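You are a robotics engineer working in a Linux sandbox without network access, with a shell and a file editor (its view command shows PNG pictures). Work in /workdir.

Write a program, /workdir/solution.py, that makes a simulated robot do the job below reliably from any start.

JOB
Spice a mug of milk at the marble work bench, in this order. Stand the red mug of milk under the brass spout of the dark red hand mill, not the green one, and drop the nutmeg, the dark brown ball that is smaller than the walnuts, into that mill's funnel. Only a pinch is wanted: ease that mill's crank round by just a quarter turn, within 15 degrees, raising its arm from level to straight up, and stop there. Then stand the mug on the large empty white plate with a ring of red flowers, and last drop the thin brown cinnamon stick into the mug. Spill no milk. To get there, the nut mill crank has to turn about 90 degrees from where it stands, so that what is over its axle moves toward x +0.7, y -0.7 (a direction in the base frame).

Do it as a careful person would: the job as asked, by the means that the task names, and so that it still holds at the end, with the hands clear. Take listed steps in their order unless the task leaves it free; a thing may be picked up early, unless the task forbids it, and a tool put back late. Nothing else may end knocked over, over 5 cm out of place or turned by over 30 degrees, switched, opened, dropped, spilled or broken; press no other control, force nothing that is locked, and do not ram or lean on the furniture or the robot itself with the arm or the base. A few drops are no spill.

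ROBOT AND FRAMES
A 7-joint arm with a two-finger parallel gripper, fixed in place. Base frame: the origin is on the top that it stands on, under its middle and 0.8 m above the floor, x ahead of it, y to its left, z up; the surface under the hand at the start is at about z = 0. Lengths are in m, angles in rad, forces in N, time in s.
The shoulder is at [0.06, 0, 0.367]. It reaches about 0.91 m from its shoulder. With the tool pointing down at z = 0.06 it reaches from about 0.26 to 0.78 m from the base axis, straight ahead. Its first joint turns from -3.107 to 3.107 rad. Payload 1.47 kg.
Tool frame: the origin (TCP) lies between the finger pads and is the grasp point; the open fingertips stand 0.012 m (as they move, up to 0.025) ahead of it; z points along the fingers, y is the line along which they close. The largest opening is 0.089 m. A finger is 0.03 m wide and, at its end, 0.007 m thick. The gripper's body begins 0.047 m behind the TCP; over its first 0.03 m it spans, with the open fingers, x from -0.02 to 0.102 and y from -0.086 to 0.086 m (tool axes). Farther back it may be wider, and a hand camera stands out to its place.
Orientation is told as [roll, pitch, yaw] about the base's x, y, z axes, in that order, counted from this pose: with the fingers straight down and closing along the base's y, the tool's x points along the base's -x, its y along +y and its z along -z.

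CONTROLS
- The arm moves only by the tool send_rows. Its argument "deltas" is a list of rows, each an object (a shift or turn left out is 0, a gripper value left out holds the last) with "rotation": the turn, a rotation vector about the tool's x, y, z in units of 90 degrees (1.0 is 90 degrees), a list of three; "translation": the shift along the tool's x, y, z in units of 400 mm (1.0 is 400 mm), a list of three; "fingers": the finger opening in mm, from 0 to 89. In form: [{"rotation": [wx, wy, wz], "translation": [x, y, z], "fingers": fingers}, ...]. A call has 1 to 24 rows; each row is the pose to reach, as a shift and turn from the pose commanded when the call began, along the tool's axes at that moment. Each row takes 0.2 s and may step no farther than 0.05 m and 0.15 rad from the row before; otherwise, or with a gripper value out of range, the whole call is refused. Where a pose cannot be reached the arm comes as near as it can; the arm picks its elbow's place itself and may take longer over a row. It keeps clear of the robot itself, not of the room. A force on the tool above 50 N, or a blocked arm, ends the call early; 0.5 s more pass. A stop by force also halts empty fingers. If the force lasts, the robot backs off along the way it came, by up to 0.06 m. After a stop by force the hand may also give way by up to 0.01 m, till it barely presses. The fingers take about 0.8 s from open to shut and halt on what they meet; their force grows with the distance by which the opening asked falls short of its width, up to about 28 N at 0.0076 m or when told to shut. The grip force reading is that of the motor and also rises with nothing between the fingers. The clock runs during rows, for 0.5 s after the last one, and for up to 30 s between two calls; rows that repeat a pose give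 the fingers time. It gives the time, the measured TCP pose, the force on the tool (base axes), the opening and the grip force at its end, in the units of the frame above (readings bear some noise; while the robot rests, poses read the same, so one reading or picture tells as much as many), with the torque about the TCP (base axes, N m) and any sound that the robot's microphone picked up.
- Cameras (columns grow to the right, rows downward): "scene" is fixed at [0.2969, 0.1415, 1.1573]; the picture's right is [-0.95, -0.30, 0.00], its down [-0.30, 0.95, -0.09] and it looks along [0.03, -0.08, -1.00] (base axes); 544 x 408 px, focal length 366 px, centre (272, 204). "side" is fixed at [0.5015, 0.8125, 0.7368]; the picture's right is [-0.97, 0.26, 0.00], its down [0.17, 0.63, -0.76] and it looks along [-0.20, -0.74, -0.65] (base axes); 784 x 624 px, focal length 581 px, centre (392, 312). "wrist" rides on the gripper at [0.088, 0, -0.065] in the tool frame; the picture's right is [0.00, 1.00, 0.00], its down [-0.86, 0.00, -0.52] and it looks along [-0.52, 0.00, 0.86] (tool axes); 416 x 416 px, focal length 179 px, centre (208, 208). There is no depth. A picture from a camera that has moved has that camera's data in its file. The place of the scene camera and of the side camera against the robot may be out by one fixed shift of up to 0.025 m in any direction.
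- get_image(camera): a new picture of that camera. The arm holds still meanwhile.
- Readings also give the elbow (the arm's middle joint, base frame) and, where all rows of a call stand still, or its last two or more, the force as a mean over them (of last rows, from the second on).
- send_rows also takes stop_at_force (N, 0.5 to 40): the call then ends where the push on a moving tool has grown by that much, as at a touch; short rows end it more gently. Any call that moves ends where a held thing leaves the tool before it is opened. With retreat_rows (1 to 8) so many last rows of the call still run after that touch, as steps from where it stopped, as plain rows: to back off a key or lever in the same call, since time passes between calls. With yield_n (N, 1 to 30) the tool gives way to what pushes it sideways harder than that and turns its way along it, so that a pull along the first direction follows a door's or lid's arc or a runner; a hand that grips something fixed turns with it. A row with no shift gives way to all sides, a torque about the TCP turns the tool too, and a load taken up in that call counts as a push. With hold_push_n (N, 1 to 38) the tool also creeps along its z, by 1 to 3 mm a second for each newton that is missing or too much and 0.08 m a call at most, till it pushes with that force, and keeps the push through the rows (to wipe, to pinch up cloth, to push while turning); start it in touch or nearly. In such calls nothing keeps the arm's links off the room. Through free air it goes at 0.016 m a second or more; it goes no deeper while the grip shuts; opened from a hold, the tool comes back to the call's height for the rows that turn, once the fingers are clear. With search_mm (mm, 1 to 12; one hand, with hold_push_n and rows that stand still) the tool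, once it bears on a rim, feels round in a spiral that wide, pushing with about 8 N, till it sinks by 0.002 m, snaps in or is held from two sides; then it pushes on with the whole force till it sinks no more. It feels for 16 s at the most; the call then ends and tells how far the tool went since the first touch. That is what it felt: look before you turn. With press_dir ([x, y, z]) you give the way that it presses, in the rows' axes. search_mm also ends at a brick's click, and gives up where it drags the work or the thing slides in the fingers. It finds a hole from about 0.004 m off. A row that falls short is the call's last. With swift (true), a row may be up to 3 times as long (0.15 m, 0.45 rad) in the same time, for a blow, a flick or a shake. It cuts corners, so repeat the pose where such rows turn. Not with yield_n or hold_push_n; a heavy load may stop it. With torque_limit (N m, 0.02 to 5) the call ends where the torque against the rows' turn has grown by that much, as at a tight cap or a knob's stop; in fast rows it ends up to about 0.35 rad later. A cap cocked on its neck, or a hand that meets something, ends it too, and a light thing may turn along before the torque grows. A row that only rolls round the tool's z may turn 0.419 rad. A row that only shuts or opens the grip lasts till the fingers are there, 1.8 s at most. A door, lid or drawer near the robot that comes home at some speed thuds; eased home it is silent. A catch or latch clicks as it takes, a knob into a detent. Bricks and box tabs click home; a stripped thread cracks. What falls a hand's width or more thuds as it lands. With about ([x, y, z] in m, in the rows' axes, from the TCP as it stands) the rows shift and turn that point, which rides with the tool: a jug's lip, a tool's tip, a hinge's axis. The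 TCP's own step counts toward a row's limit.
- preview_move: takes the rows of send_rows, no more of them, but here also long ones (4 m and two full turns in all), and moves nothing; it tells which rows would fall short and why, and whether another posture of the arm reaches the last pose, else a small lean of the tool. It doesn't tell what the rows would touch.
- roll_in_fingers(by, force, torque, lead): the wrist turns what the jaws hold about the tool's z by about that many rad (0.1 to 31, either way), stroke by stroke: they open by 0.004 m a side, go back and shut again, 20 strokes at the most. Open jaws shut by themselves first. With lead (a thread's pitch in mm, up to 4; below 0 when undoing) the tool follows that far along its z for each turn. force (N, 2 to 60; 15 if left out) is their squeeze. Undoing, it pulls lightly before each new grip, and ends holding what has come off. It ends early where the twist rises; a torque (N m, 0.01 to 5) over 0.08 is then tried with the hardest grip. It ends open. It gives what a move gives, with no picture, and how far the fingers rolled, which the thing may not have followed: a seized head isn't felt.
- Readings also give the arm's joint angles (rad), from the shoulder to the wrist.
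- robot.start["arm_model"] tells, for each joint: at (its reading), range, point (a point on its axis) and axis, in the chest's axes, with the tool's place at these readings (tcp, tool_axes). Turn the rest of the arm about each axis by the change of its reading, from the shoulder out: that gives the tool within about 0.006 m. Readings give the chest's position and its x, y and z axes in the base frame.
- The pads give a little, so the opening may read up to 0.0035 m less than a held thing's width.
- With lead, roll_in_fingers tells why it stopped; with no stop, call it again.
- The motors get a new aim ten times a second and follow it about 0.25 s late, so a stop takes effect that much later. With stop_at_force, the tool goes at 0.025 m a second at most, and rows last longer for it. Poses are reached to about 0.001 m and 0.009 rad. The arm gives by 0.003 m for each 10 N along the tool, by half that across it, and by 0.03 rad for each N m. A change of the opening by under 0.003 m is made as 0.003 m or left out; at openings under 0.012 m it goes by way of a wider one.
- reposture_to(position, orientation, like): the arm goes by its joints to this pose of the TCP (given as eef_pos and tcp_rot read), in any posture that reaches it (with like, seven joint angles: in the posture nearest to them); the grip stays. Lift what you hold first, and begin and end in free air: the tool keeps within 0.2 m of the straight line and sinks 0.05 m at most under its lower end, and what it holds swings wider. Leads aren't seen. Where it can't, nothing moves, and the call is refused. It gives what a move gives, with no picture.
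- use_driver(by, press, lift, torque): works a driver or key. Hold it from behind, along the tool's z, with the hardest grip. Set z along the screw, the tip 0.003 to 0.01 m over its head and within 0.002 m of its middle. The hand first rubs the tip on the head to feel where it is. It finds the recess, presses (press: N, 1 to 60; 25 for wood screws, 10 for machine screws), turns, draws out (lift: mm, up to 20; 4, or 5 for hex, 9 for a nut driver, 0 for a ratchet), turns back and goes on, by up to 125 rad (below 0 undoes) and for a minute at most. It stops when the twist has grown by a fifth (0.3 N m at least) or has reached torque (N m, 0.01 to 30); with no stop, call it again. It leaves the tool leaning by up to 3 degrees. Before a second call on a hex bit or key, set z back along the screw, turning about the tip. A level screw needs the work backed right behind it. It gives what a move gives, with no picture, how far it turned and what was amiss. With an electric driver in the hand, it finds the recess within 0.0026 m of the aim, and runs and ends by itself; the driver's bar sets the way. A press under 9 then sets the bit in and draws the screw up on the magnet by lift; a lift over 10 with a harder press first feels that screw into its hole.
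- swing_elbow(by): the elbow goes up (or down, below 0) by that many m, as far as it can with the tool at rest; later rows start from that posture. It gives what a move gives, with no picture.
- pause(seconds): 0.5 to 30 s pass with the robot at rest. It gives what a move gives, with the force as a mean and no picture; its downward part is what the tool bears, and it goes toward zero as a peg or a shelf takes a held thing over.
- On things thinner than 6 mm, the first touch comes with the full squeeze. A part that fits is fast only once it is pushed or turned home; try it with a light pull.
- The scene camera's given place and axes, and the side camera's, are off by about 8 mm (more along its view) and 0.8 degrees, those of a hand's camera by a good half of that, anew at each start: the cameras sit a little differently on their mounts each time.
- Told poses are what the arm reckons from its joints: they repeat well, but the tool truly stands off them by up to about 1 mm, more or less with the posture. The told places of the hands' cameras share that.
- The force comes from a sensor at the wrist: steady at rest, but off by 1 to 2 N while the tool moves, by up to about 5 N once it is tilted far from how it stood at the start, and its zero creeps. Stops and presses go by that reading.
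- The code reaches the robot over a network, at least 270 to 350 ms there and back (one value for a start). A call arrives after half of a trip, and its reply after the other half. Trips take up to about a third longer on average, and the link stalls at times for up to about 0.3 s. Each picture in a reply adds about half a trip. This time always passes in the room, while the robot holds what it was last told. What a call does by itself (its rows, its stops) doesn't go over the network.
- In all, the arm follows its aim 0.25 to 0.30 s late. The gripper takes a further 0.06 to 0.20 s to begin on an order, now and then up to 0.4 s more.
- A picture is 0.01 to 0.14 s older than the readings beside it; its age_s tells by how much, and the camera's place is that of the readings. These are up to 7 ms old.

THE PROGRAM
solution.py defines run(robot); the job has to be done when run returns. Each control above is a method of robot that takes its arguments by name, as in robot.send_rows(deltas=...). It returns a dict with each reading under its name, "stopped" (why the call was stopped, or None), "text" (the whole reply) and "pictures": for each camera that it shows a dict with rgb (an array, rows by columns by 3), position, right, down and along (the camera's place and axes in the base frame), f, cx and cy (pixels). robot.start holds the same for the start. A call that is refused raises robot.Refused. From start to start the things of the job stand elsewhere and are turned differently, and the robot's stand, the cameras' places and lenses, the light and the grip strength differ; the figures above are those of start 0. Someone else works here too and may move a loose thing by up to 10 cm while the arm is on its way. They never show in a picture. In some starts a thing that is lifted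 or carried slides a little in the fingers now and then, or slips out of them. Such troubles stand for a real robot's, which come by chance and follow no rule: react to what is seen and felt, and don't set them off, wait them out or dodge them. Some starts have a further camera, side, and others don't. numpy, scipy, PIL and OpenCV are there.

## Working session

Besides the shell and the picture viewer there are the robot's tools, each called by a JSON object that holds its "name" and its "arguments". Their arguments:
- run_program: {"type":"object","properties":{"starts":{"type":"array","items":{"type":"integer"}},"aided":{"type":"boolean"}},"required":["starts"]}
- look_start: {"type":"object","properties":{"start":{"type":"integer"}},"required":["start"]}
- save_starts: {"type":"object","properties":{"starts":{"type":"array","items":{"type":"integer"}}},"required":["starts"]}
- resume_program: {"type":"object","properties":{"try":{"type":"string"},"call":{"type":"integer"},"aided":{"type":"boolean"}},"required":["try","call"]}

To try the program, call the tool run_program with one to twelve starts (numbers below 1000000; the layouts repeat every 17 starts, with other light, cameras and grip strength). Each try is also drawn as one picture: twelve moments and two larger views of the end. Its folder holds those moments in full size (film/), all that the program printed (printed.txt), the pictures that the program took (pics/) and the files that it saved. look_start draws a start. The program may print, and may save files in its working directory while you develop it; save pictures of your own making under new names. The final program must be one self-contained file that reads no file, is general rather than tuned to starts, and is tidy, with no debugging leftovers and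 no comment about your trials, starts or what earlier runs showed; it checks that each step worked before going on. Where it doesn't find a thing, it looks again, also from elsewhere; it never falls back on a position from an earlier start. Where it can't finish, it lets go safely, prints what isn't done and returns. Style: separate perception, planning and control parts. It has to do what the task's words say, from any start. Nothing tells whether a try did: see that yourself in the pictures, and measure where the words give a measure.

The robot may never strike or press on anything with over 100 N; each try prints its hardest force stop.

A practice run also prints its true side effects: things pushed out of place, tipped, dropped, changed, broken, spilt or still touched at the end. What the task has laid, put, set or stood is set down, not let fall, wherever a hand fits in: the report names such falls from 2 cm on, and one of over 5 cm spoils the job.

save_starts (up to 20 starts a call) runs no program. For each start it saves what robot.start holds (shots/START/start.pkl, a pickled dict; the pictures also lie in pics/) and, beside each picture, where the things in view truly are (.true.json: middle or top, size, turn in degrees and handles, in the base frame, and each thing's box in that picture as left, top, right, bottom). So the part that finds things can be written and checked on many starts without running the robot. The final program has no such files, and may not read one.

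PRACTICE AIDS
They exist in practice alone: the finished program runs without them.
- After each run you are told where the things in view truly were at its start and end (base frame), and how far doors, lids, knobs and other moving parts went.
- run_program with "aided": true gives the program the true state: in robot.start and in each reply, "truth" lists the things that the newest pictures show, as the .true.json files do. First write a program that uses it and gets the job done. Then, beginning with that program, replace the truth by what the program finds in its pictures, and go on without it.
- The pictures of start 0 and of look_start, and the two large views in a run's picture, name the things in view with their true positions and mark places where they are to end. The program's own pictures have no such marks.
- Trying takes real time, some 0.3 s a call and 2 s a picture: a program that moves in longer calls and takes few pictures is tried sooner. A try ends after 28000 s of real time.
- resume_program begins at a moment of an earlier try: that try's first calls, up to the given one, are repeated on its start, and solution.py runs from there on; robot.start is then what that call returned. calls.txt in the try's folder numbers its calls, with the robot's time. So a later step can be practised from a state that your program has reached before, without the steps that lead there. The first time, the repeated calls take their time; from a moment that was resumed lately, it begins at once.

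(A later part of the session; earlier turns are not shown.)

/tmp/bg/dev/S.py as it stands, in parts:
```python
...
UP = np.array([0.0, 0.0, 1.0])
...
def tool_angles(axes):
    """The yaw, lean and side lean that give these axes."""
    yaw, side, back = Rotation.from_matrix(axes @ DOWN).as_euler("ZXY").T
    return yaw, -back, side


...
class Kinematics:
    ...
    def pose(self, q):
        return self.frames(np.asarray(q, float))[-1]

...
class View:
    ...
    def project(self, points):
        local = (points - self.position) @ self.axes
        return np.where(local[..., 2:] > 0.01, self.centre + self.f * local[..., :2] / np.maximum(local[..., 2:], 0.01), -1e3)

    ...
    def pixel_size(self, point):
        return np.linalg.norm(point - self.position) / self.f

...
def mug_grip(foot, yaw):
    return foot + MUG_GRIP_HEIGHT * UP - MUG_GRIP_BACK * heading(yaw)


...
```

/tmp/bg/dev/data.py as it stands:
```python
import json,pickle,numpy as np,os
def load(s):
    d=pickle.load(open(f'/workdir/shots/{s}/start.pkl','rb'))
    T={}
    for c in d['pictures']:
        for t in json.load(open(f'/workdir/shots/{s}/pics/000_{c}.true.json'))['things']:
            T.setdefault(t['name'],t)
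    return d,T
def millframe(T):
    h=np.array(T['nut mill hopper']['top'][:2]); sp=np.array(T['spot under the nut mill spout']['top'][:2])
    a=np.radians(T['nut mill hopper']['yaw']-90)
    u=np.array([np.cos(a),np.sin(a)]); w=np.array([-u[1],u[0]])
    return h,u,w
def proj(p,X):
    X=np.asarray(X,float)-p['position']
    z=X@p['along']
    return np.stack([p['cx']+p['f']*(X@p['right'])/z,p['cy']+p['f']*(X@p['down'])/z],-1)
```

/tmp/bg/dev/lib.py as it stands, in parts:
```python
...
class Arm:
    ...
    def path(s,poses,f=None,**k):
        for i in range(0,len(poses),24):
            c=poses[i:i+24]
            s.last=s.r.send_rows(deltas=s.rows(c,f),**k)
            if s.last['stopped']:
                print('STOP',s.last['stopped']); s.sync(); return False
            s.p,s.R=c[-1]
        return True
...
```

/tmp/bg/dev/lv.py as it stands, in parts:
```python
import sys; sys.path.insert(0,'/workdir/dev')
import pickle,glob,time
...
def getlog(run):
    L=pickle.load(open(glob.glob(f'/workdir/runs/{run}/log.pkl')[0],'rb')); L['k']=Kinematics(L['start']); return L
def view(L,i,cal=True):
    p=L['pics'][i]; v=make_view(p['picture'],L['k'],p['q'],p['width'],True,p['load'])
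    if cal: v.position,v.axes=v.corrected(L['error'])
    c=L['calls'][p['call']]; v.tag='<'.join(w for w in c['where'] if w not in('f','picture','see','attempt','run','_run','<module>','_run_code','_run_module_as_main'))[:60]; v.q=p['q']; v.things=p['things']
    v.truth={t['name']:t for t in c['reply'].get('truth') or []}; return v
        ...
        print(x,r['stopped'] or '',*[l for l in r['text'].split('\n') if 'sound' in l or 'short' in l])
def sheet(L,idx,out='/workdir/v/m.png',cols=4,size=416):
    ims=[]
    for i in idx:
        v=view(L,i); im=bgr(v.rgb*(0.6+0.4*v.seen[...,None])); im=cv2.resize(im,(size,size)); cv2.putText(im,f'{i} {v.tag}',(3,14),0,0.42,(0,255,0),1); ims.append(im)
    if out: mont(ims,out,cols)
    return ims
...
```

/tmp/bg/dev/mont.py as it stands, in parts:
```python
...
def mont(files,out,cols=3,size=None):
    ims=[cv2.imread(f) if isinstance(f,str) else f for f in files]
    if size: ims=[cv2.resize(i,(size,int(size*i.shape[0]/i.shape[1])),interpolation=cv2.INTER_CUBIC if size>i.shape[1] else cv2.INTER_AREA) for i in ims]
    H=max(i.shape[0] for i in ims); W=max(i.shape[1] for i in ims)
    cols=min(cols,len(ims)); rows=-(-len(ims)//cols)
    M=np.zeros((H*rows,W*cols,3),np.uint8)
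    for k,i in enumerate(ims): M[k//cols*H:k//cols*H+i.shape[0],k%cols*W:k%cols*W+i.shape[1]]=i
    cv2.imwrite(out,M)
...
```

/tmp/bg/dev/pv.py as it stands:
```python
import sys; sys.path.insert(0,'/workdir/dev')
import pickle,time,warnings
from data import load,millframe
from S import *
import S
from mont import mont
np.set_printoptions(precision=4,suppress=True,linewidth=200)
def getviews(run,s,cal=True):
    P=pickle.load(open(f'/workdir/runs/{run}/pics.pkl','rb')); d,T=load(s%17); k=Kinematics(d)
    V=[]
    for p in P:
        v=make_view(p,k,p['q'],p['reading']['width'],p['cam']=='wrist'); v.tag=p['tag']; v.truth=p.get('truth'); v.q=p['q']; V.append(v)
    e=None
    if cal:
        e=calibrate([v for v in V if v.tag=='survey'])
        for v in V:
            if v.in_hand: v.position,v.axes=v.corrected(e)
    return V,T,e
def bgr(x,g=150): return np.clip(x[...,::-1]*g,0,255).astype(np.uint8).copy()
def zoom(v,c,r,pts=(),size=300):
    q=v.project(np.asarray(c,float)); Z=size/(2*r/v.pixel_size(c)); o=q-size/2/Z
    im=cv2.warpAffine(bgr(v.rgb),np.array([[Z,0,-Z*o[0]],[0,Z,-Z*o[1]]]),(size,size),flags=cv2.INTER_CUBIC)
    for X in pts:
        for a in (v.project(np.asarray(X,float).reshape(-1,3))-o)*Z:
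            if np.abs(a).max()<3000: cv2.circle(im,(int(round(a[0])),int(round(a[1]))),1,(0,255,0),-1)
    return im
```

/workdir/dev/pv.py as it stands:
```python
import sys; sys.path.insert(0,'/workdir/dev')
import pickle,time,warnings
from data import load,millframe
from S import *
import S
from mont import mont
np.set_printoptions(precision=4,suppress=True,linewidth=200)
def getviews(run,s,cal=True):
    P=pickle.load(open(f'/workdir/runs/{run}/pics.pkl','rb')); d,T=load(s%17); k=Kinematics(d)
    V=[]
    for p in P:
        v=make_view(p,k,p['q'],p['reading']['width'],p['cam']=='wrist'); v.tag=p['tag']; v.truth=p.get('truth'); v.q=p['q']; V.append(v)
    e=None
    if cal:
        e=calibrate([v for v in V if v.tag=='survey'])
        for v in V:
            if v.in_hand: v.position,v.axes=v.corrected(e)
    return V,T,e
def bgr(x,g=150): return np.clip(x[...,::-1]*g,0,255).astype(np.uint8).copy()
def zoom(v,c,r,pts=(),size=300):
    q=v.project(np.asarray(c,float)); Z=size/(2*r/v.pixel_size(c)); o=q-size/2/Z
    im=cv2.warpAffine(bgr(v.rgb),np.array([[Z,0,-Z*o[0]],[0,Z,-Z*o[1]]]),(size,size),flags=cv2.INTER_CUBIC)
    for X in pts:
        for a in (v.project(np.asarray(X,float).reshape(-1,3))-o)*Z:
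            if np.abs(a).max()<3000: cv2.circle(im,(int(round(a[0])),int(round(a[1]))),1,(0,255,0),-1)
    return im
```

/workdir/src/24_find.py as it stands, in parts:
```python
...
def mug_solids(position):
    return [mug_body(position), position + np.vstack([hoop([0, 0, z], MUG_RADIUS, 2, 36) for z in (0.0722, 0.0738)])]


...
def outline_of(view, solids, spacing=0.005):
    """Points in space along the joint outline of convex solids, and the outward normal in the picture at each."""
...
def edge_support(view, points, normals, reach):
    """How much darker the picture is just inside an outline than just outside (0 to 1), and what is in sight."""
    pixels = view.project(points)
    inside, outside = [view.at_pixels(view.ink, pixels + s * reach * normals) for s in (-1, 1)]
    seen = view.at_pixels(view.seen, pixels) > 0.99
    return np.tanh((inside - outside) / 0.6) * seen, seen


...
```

```bash
cd /workdir; export OMP_NUM_THREADS=1 OPENBLAS_NUM_THREADS=1; for n in 35 38; do echo == $n; python3 dev/lv.py 009_start$n 0 999 | grep -n "pick\|bring_over" | cut -c1-220 | head -34; done; cat dev/log.py; nproc
```

```text
== 35
84:83 look_at<locate<known<pick<nutmeg_to_funnel t155 p[ 0.398 -0.035  0.182] w89.0 g0 F[ 0.1  0.3 -0.4] q[ 0.32  0.71 -0.73  1.84 -2.6  -1.22 -0.16] dq0.00 
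85:84 look_at<locate<known<pick<nutmeg_to_funnel PIC
86:85 pick<nutmeg_to_funnel t160 p[ 0.385 -0.028  0.127] w89.0 g0 F[0.  0.2 0.3] q[ 0.73  0.58 -1.05  2.29 -2.33 -0.71  1.11] dq0.02 
87:86 pick<nutmeg_to_funnel PIC
88:87 move<follow<pick<nutmeg_to_funnel t163 p[ 0.385 -0.028  0.052] w48.0 g0 F[0.  0.1 0.1] 
89:88 feel<pick<nutmeg_to_funnel t166 p[ 0.386 -0.027  0.024] w48.0 g0 F[-0.2  0.3  0.5] stopped in row 11: the force on the tool changed by as much as was asked; the commanded pose now lies on the row's line, as far alo
90:89 grip<pinch<pick<nutmeg_to_funnel t168 p[ 0.385 -0.027  0.025] w21.8 g3 F[-2.   0.4  6.7] 
91:90 grip<pinch<pick<nutmeg_to_funnel t169 p[ 0.385 -0.027  0.025] w20.8 g8 F[-2.6  0.9  7.7] 
92:91 move<follow<take_along<pick<nutmeg_to_funnel t171 p[ 0.386 -0.028  0.125] w20.8 g7 F[0.  0.2 0. ] 
93:92 bring_over<nutmeg_to_funnel t174 p[ 0.506 -0.266  0.403] w20.8 g7 F[ 0.1 -0.6 -0.1] q[ 1.12  0.71 -1.88  2.05 -2.47 -0.39  1.05] dq0.14 
94:93 bring_over<nutmeg_to_funnel REFUSED it found no way there; nothing moved [ 0.635  0.317 -1.024  1.889  0.077  0.631  0.431] [ 0.638 -0.214  0.365]
95:94 bring_over<nutmeg_to_funnel REFUSED it found no way there; nothing moved [ 0.668  0.278 -1.467  2.088 -1.249  0.541  0.783] [ 0.445 -0.46   0.414]
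96:95 bring_over<nutmeg_to_funnel REFUSED it found no way there; nothing moved [-0.135  0.239 -0.129  1.775 -0.443  0.816  1.048] [ 0.642 -0.212  0.365]
97:96 bring_over<nutmeg_to_funnel t177 p[ 0.506 -0.266  0.443] w20.8 g8 F[ 0.4  0.1 -0.1] q[ 1.1   0.73 -1.94  1.96 -2.48 -0.5   1.04] dq0.01 
98:97 bring_over<nutmeg_to_funnel REFUSED it found no way there; nothing moved [-0.149  0.153 -0.205  1.94  -0.104  0.561  0.254] [ 0.635 -0.218  0.365]
99:98 bring_over<nutmeg_to_funnel t178 p[ 0.556 -0.202  0.394] w20.8 g7 F[ 0.3 -0.2  0.1] q[ 0.96  0.66 -1.79  1.94 -2.06 -0.7   1.07] dq0.03 
100:99 bring_over<nutmeg_to_funnel t180 p[ 0.611 -0.136  0.419] w20.8 g7 F[0.4 0.6 0.5] q[ 0.83  0.52 -1.62  1.92 -1.72 -0.86  1.14] dq0.02 
101:100 bring_over<nutmeg_to_funnel REFUSED it found no way there; nothing moved [-0.497  0.185  0.21   1.873 -0.428  0.681  0.765] [ 0.638 -0.214  0.365]
102:101 bring_over<nutmeg_to_funnel t183 p[ 0.528 -0.202  0.348] w20.8 g7 F[0.3 0.3 0.1] q[ 0.92  0.33 -1.76  2.28 -1.64 -0.67  1.87] dq0.02 
103:102 bring_over<nutmeg_to_funnel REFUSED it found no way there; nothing moved [ 0.063  0.192 -0.388  1.884 -0.254  0.647  0.652] [ 0.638 -0.214  0.365]
104:103 bring_over<nutmeg_to_funnel REFUSED it found no way there; nothing moved [ 0.256  0.273 -0.567  1.785 -0.284  0.78   0.948] [ 0.642 -0.212  0.365]
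105:104 bring_over<nutmeg_to_funnel REFUSED it found no way there; nothing moved [ 0.079  0.251 -0.367  1.78  -0.363  0.796  0.998] [ 0.642 -0.212  0.365]
106:105 bring_over<nutmeg_to_funnel REFUSED it found no way there; nothing moved [-0.283  0.18  -0.019  1.878 -0.364  0.666  0.724] [ 0.638 -0.214  0.365]
107:106 bring_over<nutmeg_to_funnel REFUSED it found no way there; nothing moved [ 0.673  0.574 -1.179  1.894 -0.498  0.756  0.76 ] [ 0.566 -0.321  0.347]
108:107 bring_over<nutmeg_to_funnel REFUSED it found no way there; nothing moved [ 0.336  0.288 -0.658  1.787 -0.242  0.774  0.921] [ 0.642 -0.212  0.365]
109:108 bring_over<nutmeg_to_funnel REFUSED it found no way there; nothing moved [ 0.079  0.251 -0.367  1.78  -0.363  0.796  0.998] [ 0.642 -0.212  0.365]
110:109 bring_over<nutmeg_to_funnel REFUSED it found no way there; nothing moved [ 0.519  0.574 -1.061  1.79  -0.661  1.104  1.128] [ 0.499 -0.363  0.371]
111:110 bring_over<nutmeg_to_funnel REFUSED it found no way there; nothing moved [-0.394  0.181  0.1    1.875 -0.397  0.674  0.745] [ 0.638 -0.214  0.365]
112:111 bring_over<nutmeg_to_funnel REFUSED it found no way there; nothing moved [ 0.011  0.189 -0.332  1.883 -0.272  0.65  -2.478] [ 0.638 -0.214  0.365]
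113:112 bring_over<nutmeg_to_funnel REFUSED it found no way there; nothing moved [ 0.32   0.222 -0.667  1.887 -0.148  0.636  0.581] [ 0.638 -0.214  0.365]
114:113 bring_over<nutmeg_to_funnel REFUSED it found no way there; nothing moved [ 0.041  0.191 -0.365  1.883 -0.261  0.648  0.657] [ 0.638 -0.214  0.365]
115:114 bring_over<nutmeg_to_funnel REFUSED it found no way there; nothing moved [ 0.192  0.176 -0.562  1.941  0.011  0.559  0.176] [ 0.635 -0.218  0.365]
116:115 bring_over<nutmeg_to_funnel REFUSED it found no way there; nothing moved [ 0.02   0.246 -0.302  1.779 -0.387  0.801  1.013] [ 0.642 -0.212  0.365]
117:116 bring_over<nutmeg_to_funnel REFUSED it found no way there; nothing moved [-0.271  0.18  -0.032  1.878 -0.36   0.666  0.722] [ 0.638 -0.214  0.365]
== 38
66:65 pick<nutmeg_to_funnel t127 p[0.59  0.012 0.19 ] w88.4 g0 F[-0.2 -0.3 -0.4] q[-0.24  0.28  0.08  2.32 -1.25 -0.08 -1.38] dq0.03 
67:66 pick<nutmeg_to_funnel t129 p[ 0.23  -0.016  0.121] w88.4 g0 F[0.1 0.3 0.4] q[ 0.11  0.45 -0.66  2.54 -2.53 -0.79 -0.21] dq0.01 
68:67 pick<nutmeg_to_funnel PIC
69:68 move<follow<pick<nutmeg_to_funnel t132 p[0.21  0.009 0.055] w48.4 g0 F[0.6 0.5 0.5] 
70:69 feel<pick<nutmeg_to_funnel t135 p[0.202 0.019 0.027] w48.4 g0 F[0.9 0.2 1.1] stopped in row 10: the force on the tool changed by as much as was asked; the commanded pose now lies on the row's line, as far along as 
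71:70 grip<pinch<pick<nutmeg_to_funnel t136 p[0.202 0.018 0.029] w20.4 g1 F[ 0.2 -2.   7.2] 
72:71 grip<pinch<pick<nutmeg_to_funnel t138 p[0.203 0.019 0.029] w16.8 g9 F[ 0.7 -1.3  7.7] 
73:72 grip<pinch<pick<nutmeg_to_funnel t139 p[0.203 0.019 0.029] w16.8 g9 F[ 0.9 -1.2  7.7] 
74:73 move<follow<take_along<pick<nutmeg_to_funnel t142 p[ 0.23  -0.016  0.119] w16.8 g9 F[0.6 0.4 0.2] 
75:74 bring_over<nutmeg_to_funnel t144 p[ 0.229 -0.016  0.159] w16.8 g9 F[0.7 0.1 0.6] q[ 0.21  0.33 -0.74  2.53 -2.66 -0.88 -0.06] dq0.01 
76:75 bring_over<nutmeg_to_funnel REFUSED it found no way there; nothing moved [ 0.324  0.078 -0.552  2.015 -1.072  0.283  0.487] [ 0.68  -0.136  0.432]
77:76 bring_over<nutmeg_to_funnel t147 p[ 0.64  -0.167  0.381] w16.0 g8 F[ 0.5 -0.5 -1. ] q[-0.18  0.16 -0.34  1.96 -1.88 -0.31  0.45] dq0.01 
78:77 bring_over<nutmeg_to_funnel REFUSED it found no way there; nothing moved [-0.421  0.271  0.235  1.737 -0.482  0.767  0.866] [ 0.675 -0.176  0.37 ]
79:78 bring_over<nutmeg_to_funnel REFUSED it found no way there; nothing moved [ 0.048  0.271 -0.292  1.751 -0.281  0.721 -2.399] [ 0.675 -0.176  0.37 ]
80:79 bring_over<nutmeg_to_funnel REFUSED it found no way there; nothing moved [-0.435  0.272  0.252  1.736 -0.489  0.769  0.87 ] [ 0.675 -0.176  0.37 ]
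81:80 bring_over<nutmeg_to_funnel REFUSED it found no way there; nothing moved [-0.181  0.263 -0.034  1.746 -0.381  0.741 -2.337] [ 0.675 -0.176  0.37 ]
82:81 bring_over<nutmeg_to_funnel REFUSED it found no way there; nothing moved [-0.059  0.266 -0.171  1.747 -0.329  0.73   0.772] [ 0.675 -0.176  0.37 ]
83:82 bring_over<nutmeg_to_funnel REFUSED it found no way there; nothing moved [-0.312  0.266  0.112  1.74  -0.436  0.754  0.838] [ 0.675 -0.176  0.37 ]
84:83 bring_over<nutmeg_to_funnel REFUSED it found no way there; nothing moved [-0.009  0.338 -0.183  1.622 -0.41   0.896  1.086] [ 0.679 -0.173  0.37 ]
85:84 bring_over<nutmeg_to_funnel REFUSED it found no way there; nothing moved [-0.181  0.224 -0.084  1.823 -0.186  0.619  0.39 ] [ 0.672 -0.18   0.37 ]
86:85 bring_over<nutmeg_to_funnel REFUSED it found no way there; nothing moved [-0.298  0.224  0.042  1.821 -0.233  0.624  0.421] [ 0.672 -0.18   0.37 ]
87:86 bring_over<nutmeg_to_funnel REFUSED it found no way there; nothing moved [-0.059  0.266 -0.171  1.747 -0.329  0.73   0.772] [ 0.675 -0.176  0.37 ]
88:87 bring_over<nutmeg_to_funnel REFUSED it found no way there; nothing moved [ 0.11   0.278 -0.361  1.751 -0.251  0.718  0.723] [ 0.675 -0.176  0.37 ]
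89:88 bring_over<nutmeg_to_funnel REFUSED it found no way there; nothing moved [ 0.144  0.281 -0.4    1.752 -0.234  0.715  0.712] [ 0.675 -0.176  0.37 ]
90:89 bring_over<nutmeg_to_funnel REFUSED it found no way there; nothing moved [-0.442  0.273  0.26   1.736 -0.492  0.77   0.872] [ 0.675 -0.176  0.37 ]
91:90 bring_over<nutmeg_to_funnel REFUSED it found no way there; nothing moved [-0.009  0.338 -0.183  1.622 -0.41   0.896  1.086] [ 0.679 -0.173  0.37 ]
92:91 bring_over<nutmeg_to_funnel REFUSED it found no way there; nothing moved [-0.059  0.266 -0.171  1.747 -0.329  0.73   0.772] [ 0.675 -0.176  0.37 ]
93:92 bring_over<nutmeg_to_funnel REFUSED it found no way there; nothing moved [-0.391  0.269  0.202  1.738 -0.47   0.763  0.858] [ 0.675 -0.176  0.37 ]
94:93 bring_over<nutmeg_to_funnel REFUSED it found no way there; nothing moved [-0.009  0.338 -0.183  1.622 -0.41   0.896  1.086] [ 0.679 -0.173  0.37 ]
95:94 bring_over<nutmeg_to_funnel REFUSED it found no way there; nothing moved [-0.181  0.224 -0.084  1.823 -0.186  0.619  0.39 ] [ 0.672 -0.18   0.37 ]
96:95 bring_over<nutmeg_to_funnel REFUSED it found no way there; nothing moved [-0.538  0.234  0.303  1.816 -0.331  0.639  0.485] [ 0.672 -0.18   0.37 ]
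97:96 bring_over<nutmeg_to_funnel REFUSED it found no way there; nothing moved [-0.059  0.266 -0.171  1.747 -0.329  0.73   0.772] [ 0.675 -0.176  0.37 ]
98:97 bring_over<nutmeg_to_funnel REFUSED it found no way there; nothing moved [-0.009  0.338 -0.183  1.622 -0.41   0.896  1.086] [ 0.679 -0.173  0.37 ]
99:98 bring_over<nutmeg_to_funnel REFUSED it found no way there; nothing moved [ 0.359  0.317 -0.646  1.756 -0.11   0.703  0.633] [ 0.675 -0.176  0.37 ]
import pickle,time,sys
LIMIT=2400
_job_run=run
def run(robot):
    L={'pics':[],'calls':[],'plans':[]}; t0=time.time()
    class Spy:
        start=robot.start; Refused=robot.Refused
        def __getattr__(s,name):
            def f(**k):
                where=[fr.f_code.co_name for fr,_ in __import__('traceback').walk_stack(None)][:9]
                try: r=getattr(robot,name)(**k)
                except robot.Refused as e:
                    L['calls'].append(dict(name=name,args=k,refused=str(e),where=where)); raise
                L['calls'].append(dict(name=name,args=k,where=where,wall=time.time()-t0,reply={a:b for a,b in r.items() if a!='pictures'}))
                if r.get('t',0)>470: print('TIME CAP'); raise KeyboardInterrupt
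                return r
            return f
    global mug_sag
    real_sag=mug_sag; sags=[]
    def mug_sag(v,f): sags.append(real_sag(v,f)); return sags[-1]
    view=Eyes.view; init=Job.__init__
    def spy_view(s,picture,q,opening,load):
        L['pics'].append(dict(picture=picture,q=q,width=opening,load=load,call=len(L['calls'])-1,things={called(k):tuple(v) for k,v in L['job'].world.things.items()})); return view(s,picture,q,opening,load)
    def spy_init(s,r): init(s,r); L['job']=s
    Eyes.view=spy_view; Job.__init__=spy_init
    try: _job_run(Spy())
    except KeyboardInterrupt: pass
    finally:
        job=L.pop('job'); L.update(start=dict(robot.start),error=job.eyes.error,mill=job.world.mill and (job.world.mill.origin,job.world.mill.yaw),relief=job.world.relief,things={called(k):tuple(v) for k,v in job.world.things.items()})
        pickle.dump(L,open('log.pkl','wb')); print('sags',[round(1000*x) for x in sags]); print('wall',round(time.time()-t0),'calls',len(L['calls']),'pics',len(L['pics']))
1
```

```bash
cd /workdir; for d in runs/009_start*; do echo == $d; grep -v "^\[" $d/printed.txt | grep -v "no free way to the funnel" | cut -c1-260; done; grep -n "def mug_sag" -B32 -A40 src/24_find.py
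```

```text
== runs/009_start34
Trouble: the mug has slid in the fingers.
The job is done.
sags [0, 2, 0, 0, 0, 0, 0, 0, 0, 0, 10, 8, 8, 8, 0, 0, 0, 0, 0, 0, 0, 0, 0, 0, 0, 0, 0, 0, 0, 0]
wall 1148 calls 166 pics 62
== runs/009_start35
Trouble: the mug has slid in the fingers.
Not done: drop the nutmeg into the funnel; turn the crank by a quarter turn; stand the mug on the plate; drop the cinnamon stick into the mug; leave the mug standing on the plate.
sags [-2, 0, 0, 0, 0, 0, 0, 0, 0, 0, 10, 0, 0, 0, 0, 0, 0, 0, 0, 0]
wall 830 calls 133 pics 34
== runs/009_start37
Trouble: the mug has slid in the fingers.
The job is done.
sags [0, 0, 2, 34, 0, 0, 0, 0, 0, 0, 0, 2, 0, 0, 0, 0, 0, 0, 0, 0, 0, 8, 0, 0, 0, 0, 0, 0, 0, 0, 0, 0, 0, 0, 0, 0, 0, 0, 0, 0, 0, 0, 0]
wall 1500 calls 198 pics 73
== runs/009_start38
Not done: drop the nutmeg into the funnel; turn the crank by a quarter turn; stand the mug on the plate; drop the cinnamon stick into the mug; leave the mug standing on the plate.
sags [0, 0, 0, 0, 0, 0, 0, 0, 0, 0, 0, -2, 0, 0, 0, 0, 0, -2]
wall 658 calls 110 pics 29
== runs/009_start39
Trouble: the mug has slid in the fingers.
Trouble: the mug has slid in the fingers.
The job is done.
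sags [0, 0, 0, 2, 38, 0, 2, 0, 0, 0, 0, 12, 0, 0, 8, 0, 0, 0, 0, 0, 0, 0, 0, 0, 0, 0, 0, 0, 0, 0, 0, 0, 0, 0, 0, 0, 2, 0, 0, 0, 0, 0, 2, 0]
wall 1547 calls 209 pics 76
== runs/009_start41
Trouble: the mug has slid in the fingers.
Trouble: the mug has slid in the fingers.
The job is done.
sags [2, 2, 2, 2, 2, 2, 2, 2, 2, 2, 2, 2, 8, 10, 10, 8, 0, 4, 4, 4, 4, 8, 4, 6, 6, 6, 4, 2, 2, 4, 2, 2, 2, 2, 2, 4, 4, 4, 4, 4, 2, 4]
wall 1545 calls 209 pics 75
== runs/009_start44
Trouble: the mug has slid in the fingers.
Trouble: the mug has slid in the fingers.
The job is done.
sags [-2, 0, 0, 0, 0, 0, 0, 12, -2, -2, -2, -2, -2, -2, -2, 12, 0, 0, 0, 0, 0, -4, 0, 0, 0, 0, 0, 0, 0, 0, 0, 0, 0, 0, 0, 0, 0, 0, 0, 0, 0, 0, 0, 0]
wall 1548 calls 209 pics 76
== runs/009_start45
Not done: drop the nutmeg into the funnel; turn the crank by a quarter turn; stand the mug on the plate; drop the cinnamon stick into the mug; leave the mug standing on the plate.
sags [-2, 0, 0, 0, 0, 0, 0, 0, 0, -2, 0, 0]
wall 584 calls 99 pics 23
== runs/009_start46
Trouble: the mug has slid in the fingers.
Trouble: the mug has slid in the fingers.
The job is done.
sags [0, 0, 0, 0, 0, 0, 0, -2, 0, -2, 0, 0, 0, 10, 0, 8, 8, 0, 0, 0, 10, 0, 0, 2, 0, 2, 0, 0, 2, 2, 0, 2, 0, 0, 0, 0, 2, 0, 2, 0, 2, 2, 0, 2, 2, 2, 0, 0, 0, 2, 2]
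wall 1606 calls 235 pics 88
== runs/009_start47
The job is done.
sags [0, 0, 0, 0, 0, 0, 0, 0, 0, 0, 6, 2, 2, 2, 2, 2, 0, 0, 2, 2, 2, 2, 2, 2, 2, 2, 2, 0, 0, 2, 2, 2, 2, 2]
wall 1196 calls 167 pics 60
== runs/009_start48
The job is done.
sags [0, 0, 0, 0, 0, -2, 0, 0, 0, 0, 0, 0, 0, 0, 0, 0, 0, 0, 0, -2, -2, -2, -2, 0, -2, -2, -2, -2, -2, -2, -2, -2, -2, -2, 0, -2, -2, 0, 0, -2, -2, 0, 0, 0]
wall 1359 calls 190 pics 74
== runs/009_start49
Trouble: the mug has slid in the fingers.
Trouble: the mug has slid in the fingers.
The job is done.
sags [2, 2, 2, 2, 2, 2, 0, 0, 0, 0, 0, 10, 0, 0, 0, 0, 0, 0, 0, 0, 0, 0, 0, 2, 2, 10, 0, 0, 0, 0, 2, 2, 0, 2, 0, 0, 0, 0, 0, 0, 0, 2, 2, 2, 2]
wall 1614 calls 218 pics 80
201-    frame, share = fit_outline(views, frame, solids, ((0.03, 0.2), (0.012, 0.08), (0.005, 0.03), (0.002, 0.012)))
202-    return frame if share > 0.5 else None
203-
204-
205-def crank_angle(views, mill):
206-    """The angle at which the crank's arm and knob show best, or None."""
207-    angles, scores = np.radians(np.arange(-60, 150, 2)), []
208-    for angle in angles:
209-        solids, total, count = [mill.to_base(p) for _, p in crank_parts(angle)], 0, 0
210-        for view in views:
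211-            points, normals = outline_of(view, solids, 0.004)
212-            if len(points):
213-                support, seen = edge_support(view, points, normals, 1.0)
214-                total, count = total + support.sum(), count + seen.sum()
215-        scores.append(total / (count + 20))
216-    return angles[np.argmax(scores)] if max(scores) > 0.2 else None
217-
218-
219-def thick_red(view):
220-    """The red in a picture, widened so that a thin rim counts."""
221-    return cv2.dilate(view.colour("red"), disc(2))
222-
223-
224-def fit_mug(views, position):
225-    """The mug's foot, by the outline of its body and rim, from a guess that is good to a centimetre."""
226-    frame, share = fit_outline(views, Frame(position, 0.0), mug_solids(position[2] * UP), ((0.012, 0), (0.004, 0), (0.0012, 0)))
227-    found = frame.origin + position[2] * UP
228-    wall = [v.sample(found + hoop([0, 0, 0.07], 0.038), thick_red(v)) for v in views]
229-    red = sum(r[s].sum() for r, s in wall) / max(1, sum(s.sum() for _, s in wall))
230-    return found if share > 0.6 and red > 0.4 else None
231-
232-
233:def mug_sag(view, foot):
234-    """How far the held mug has slid down from the place where its foot should be."""
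235-    sags, reach = np.arange(-0.006, 0.045, 0.002), 0.003 / view.pixel_size(foot)
236-    scores = [edge_support(view, *outline_of(view, mug_solids(foot - sag * UP)), reach)[0].sum() for sag in sags]
237-    return sags[np.argmax(scores - 20 * np.abs(sags))]
238-
239-
240-def mug_handle(views, position):
241-    """The direction of the black handle: a dark streak that stands out from the rim."""
242-    angles, score = np.radians(np.arange(0, 360, 2)), 0
243-    out, across = heading(angles)[:, None], heading(angles + np.pi / 2)[:, None]
244-    curve = np.array([[0.047, 0.062], [0.054, 0.062], [0.061, 0.058], [0.066, 0.050], [0.066, 0.038], [0.060, 0.026]])
245-    points = position + out * curve[:, :1] + curve[:, 1:] * UP
246-    for view in views:
247-        order, pixels = hull_of(view, mug_body(position))
248-        (middle, seen), (left, _), (right, _) = [view.sample(points + s * 0.009 * across, view.dark) for s in (0, 1, -1)]
249-        seen &= ~covered(view.project(points), pixels[order], 0.002 / view.pixel_size(position))
250-        score = score + np.sum(seen * np.clip(middle - np.maximum(left, right), 0, 0.8), 1)
251-    return angles[np.argmax(score)] if np.max(score) > 0.8 else None
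252-
253-
254-def quarters(values, count, cell, inner, outer):
255-    """The means of a map over the four quarters of a ring round every cell, the lowest first."""
256-    return np.sort([ring_mean(values, count, cell, inner, outer, k)[0] for k in range(4)], 0)
257-
258-
259-def find_mug(views, grid, floor=0.0):
260-    """The mug by its red wall round the white milk."""
261-    red, count = mosaic(views, grid, floor + 0.07, thick_red)
262-    rim, beyond = quarters(red, count, grid.cell, 0.034, 0.040), quarters(red, count, grid.cell, 0.046, 0.06)
263-    milk = ring_mean(red, count, grid.cell, 0, 0.015)[0]
264-    for guess in peaks(rim.mean(0) + rim[1] - beyond[:3].mean(0) - 0.4 * milk, grid, 0.15, 0.015, 5):
265-        close = [v for v in views if steep_enough(v, guess, 1.6)]
266-        position = fit_mug(close, guess + floor * UP)
267-        if position is not None:
268-            return Thing(position, mug_handle(close, position))
269-    return None
270-
271-
272-def find_plate(views, grid):
273-    """The plate by its ring of red flowers round a white well, in which the mug may stand."""
```

```bash
cd /workdir; export OMP_NUM_THREADS=1 OPENBLAS_NUM_THREADS=1; cat > /tmp/sag.py <<'E'
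import sys; sys.path.insert(0,'/workdir/dev')
from lv import *
ims=[]
for run in ('34','39','41','44','46','49','37'):
    L=getlog('009_start'+run); n=0
    for i,p in enumerate(L['pics']):
        c=L['calls'][p['call']]
        if 'carry' not in c['where']: continue
        v=view(L,i); pos,ax=L['k'].pose(p['q']); pos=np.array(c['reply']['eef_pos']); foot=pos-mug_grip(np.zeros(3),tool_angles(ax)[0])
        sags, reach = np.arange(-0.006, 0.045, 0.002), 0.003 / v.pixel_size(foot)
        sc=np.array([edge_support(v, *outline_of(v, mug_solids(foot - sag * UP)), reach)[0].sum() for sag in sags])
        s=sags[np.argmax(sc-20*np.abs(sags))]
        if s>0.009:
            print(run,i,round(s*1000),sc.round(0).astype(int))
            im=bgr(v.rgb).copy(); im=cv2.resize(im,None,fx=2,fy=2)
            for sg,col in((0,(0,255,0)),(s,(255,0,0))):
                for q in v.project(outline_of(v,mug_solids(foot-sg*UP))[0]): cv2.circle(im,(int(q[0]*2+1),int(q[1]*2+1)),1,col,-1)
            im=im[200:700,166:666].copy(); cv2.putText(im,f'{run} {i} {s*1000:.0f}',(3,14),0,0.5,(0,255,255),1); ims.append(im)
mont(ims[:12],'/workdir/v/m.png',4)
E
python3 /tmp/sag.py; grep -n "def mug_solids" -A8 src/24_find.py; grep -n "def edge_support" -A22 src/24_find.py;  grep -n "def outline_of" -A22 src/24_find.py
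```

```text
51:def mug_solids(position):
52-    return [mug_body(position), position + np.vstack([hoop([0, 0, z], MUG_RADIUS, 2, 36) for z in (0.0722, 0.0738)])]
53-
54-
55-def hull_of(view, points):
56-    """Indices of the points on the outline, anticlockwise, and all the points' pixels."""
57-    pixels = view.project(points).astype(np.float32)
58-    return cv2.convexHull(pixels, returnPoints=False)[:, 0], pixels
59-
88:def edge_support(view, points, normals, reach):
89-    """How much darker the picture is just inside an outline than just outside (0 to 1), and what is in sight."""
90-    pixels = view.project(points)
91-    inside, outside = [view.at_pixels(view.ink, pixels + s * reach * normals) for s in (-1, 1)]
92-    seen = view.at_pixels(view.seen, pixels) > 0.99
93-    return np.tanh((inside - outside) / 0.6) * seen, seen
94-
95-
96-def fit_outline(views, frame, solids, stages):
97-    """Shift and turn a frame until the solids' outline lies on the pictures' edges. Also gives the share that does."""
98-    for shift, swing in stages:
99-        steps = np.linspace(-1, 1, 9)
100-        trials = np.array(list(itertools.product(shift * steps, shift * steps, swing * steps if swing else [0.0])))
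101-        score, hits, total = 0, 0, 0
102-        for view in views:
103-            points, normals = outline_of(view, [frame.to_base(s) for s in solids])
104-            if len(points):
105-                moved = (points - frame.origin) @ np.swapaxes(turn(2, trials[:, 2]), 1, 2) + frame.origin
106-                reach = max(0.8, 0.25 * shift / view.pixel_size(frame.origin))
107-                support, seen = edge_support(view, moved + trials[:, None] * [1, 1, 0], normals, reach)
108-                score, hits, total = score + support.sum(1), hits + (support > 0.15).sum(1), total + seen.sum(1)
109-        if np.min(total) < 20:
110-            return frame, 0.0
68:def outline_of(view, solids, spacing=0.005):
69-    """Points in space along the joint outline of convex solids, and the outward normal in the picture at each."""
70-    hulls, points, normals = [hull_of(view, s) for s in solids], [np.zeros((0, 3))], [np.zeros((0, 2))]
71-    for k, (solid, (order, pixels)) in enumerate(zip(solids, hulls)):
72-        if pixels.min() <= -1e3:
73-            continue
74-        corners = solid[np.append(order, order[0])]
75-        way = np.append(0, np.cumsum(np.linalg.norm(np.diff(corners, axis=0), axis=1)))
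76-        line = np.column_stack([np.interp(np.arange(0, way[-1], spacing), way, c) for c in corners.T])
77-        drawn = view.project(line)
78-        along = np.roll(drawn, -1, 0) - np.roll(drawn, 1, 0)
79-        free = np.ones(len(line), bool)
80-        for j, (other_order, other) in enumerate(hulls):
81-            if j != k:
82-                free &= ~covered(drawn, other[other_order], 0.2)
83-        points.append(line[free])
84-        normals.append((along[:, ::-1] * [1, -1] / (np.linalg.norm(along, axis=1, keepdims=True) + 1e-9))[free])
85-    return np.vstack(points), np.vstack(normals)
86-
87-
88-def edge_support(view, points, normals, reach):
89-    """How much darker the picture is just inside an outline than just outside (0 to 1), and what is in sight."""
90-    pixels = view.project(points)Traceback (most recent call last):
  File "/tmp/sag.py", line 9, in <module>
    v=view(L,i); pos,ax=L['k'].pose(p['q']); pos=np.array(c['reply']['eef_pos']); foot=pos-mug_grip(np.zeros(3),tool_angles(ax)[0])
                                                          ~~~~~~~~~~^^^^^^^^^^^
KeyError: 'eef_pos'
```

View /workdir/v/m.png

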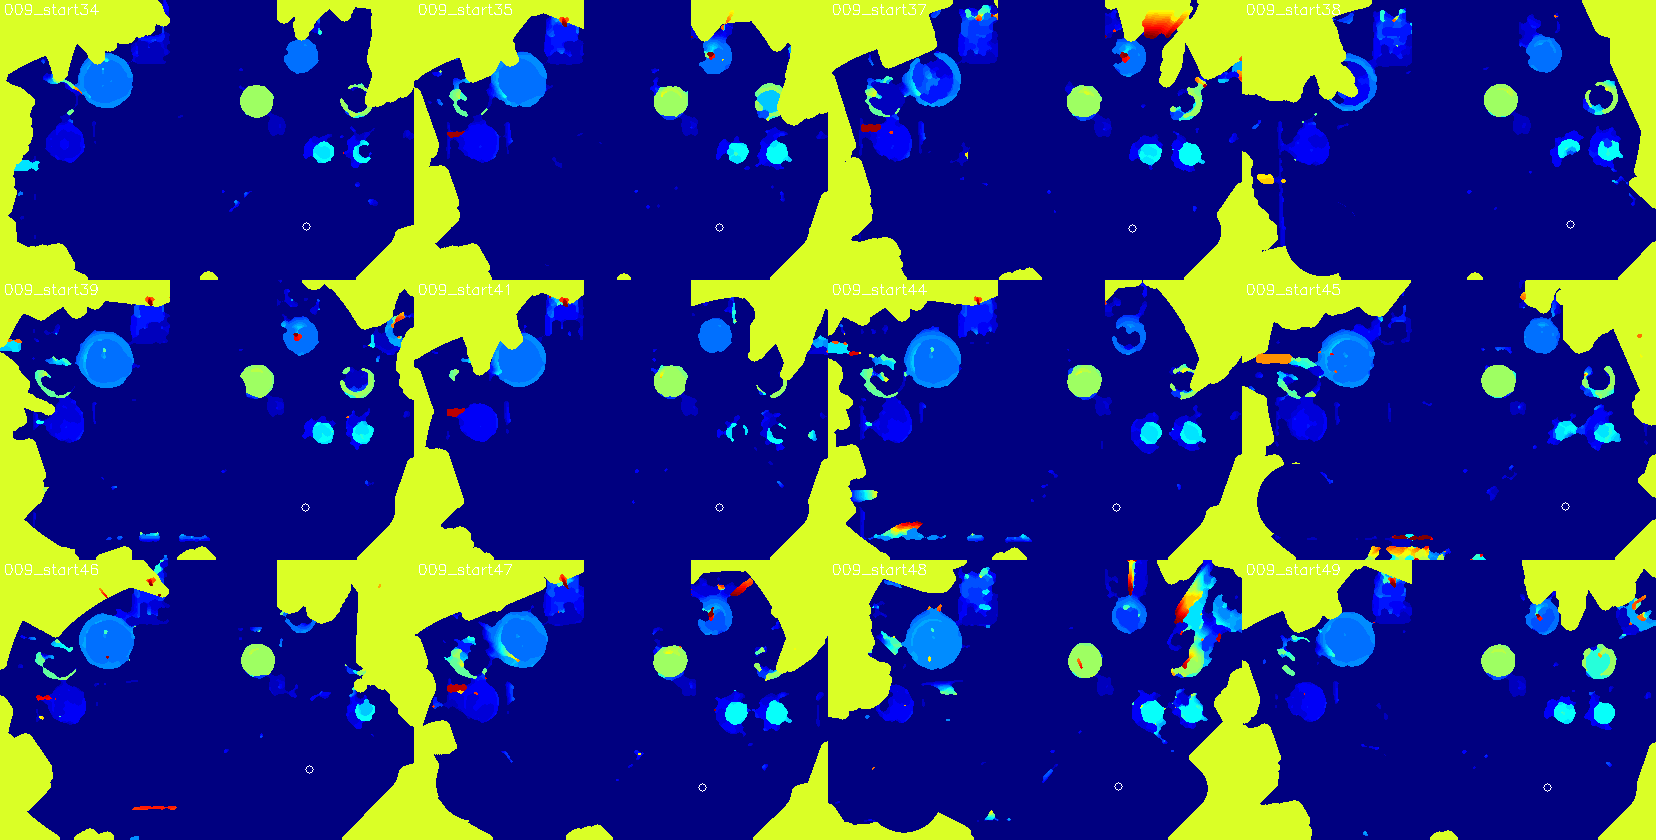

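```bash
cd /workdir; export OMP_NUM_THREADS=1 OPENBLAS_NUM_THREADS=1; sed -i "s/np.array(c\['reply'\]\['eef_pos'\])/np.array(L['calls'][p['call']-1]['reply']['eef_pos'])/" /tmp/sag.py; python3 /tmp/sag.py && echo ok
```

```text
34 19 10 [ 8  8 10 17 12  6 10 16 19 19 14 15 13 13 14 12 13 12 11  8  8  8  9  9  8 13]
39 13 38 [ 6  9  8  8  6  6  3  4  6  7  8  5  5  4  4  5 10 12 16 14 12 12 18 11  1  2]
39 22 12 [ 7  8  8  9 16 12  9 15 18 19 15 13 12 14 13 14 13 13 11 12 12 12 11 10 12  9]
41 22 10 [ 7 10 10 13 12  6 12 16 17 13 13 12 11 12 11 13 12 12 12 10 11  8  7  8  6  8]
41 25 10 [ 5  7  9  5 11  5 10 11 12 10  9  9  8  9  7  8  9  6  7  6  5  4  3  1  1  1]
44 16 12 [11 15 16 16  9  9 11 15 15 19 15 16 16 17 14 15 16 15 15 13 12 12  9  7  9 10]
44 26 12 [10  9 16 10 10 10 12 16 15 16 15 15 15 14 14 12 12 11 11 10  9  8 10  9  8  9]
46 22 10 [ 6  9 11  8  6  7 11 15 16 13 14 12 12 11 11 10  9  8  8  7  7  4  5  5  3  7]
46 31 10 [ 6  8 11 10  4  6 10 13 13 11 12 10 10  9  7  9  7  8  6  6  6  5  4  4  3  6]
49 20 10 [ 7  6  7 16  4 10 12 14 18 16 15 15 15 15 15 16 15 15 13 14 13 13 13 12 10  9]
49 48 10 [13 13 12 16 15  6 12 14 17 17 15 12 10 10 10  9  9  9  7  6  6  5  4  3  5  3]
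37 12 34 [ 8 11  8 10 11  8 13 10 11 12 11 12 11 15  8  7  8 10 13 36 37 36 19 17 18 17]
ok
```

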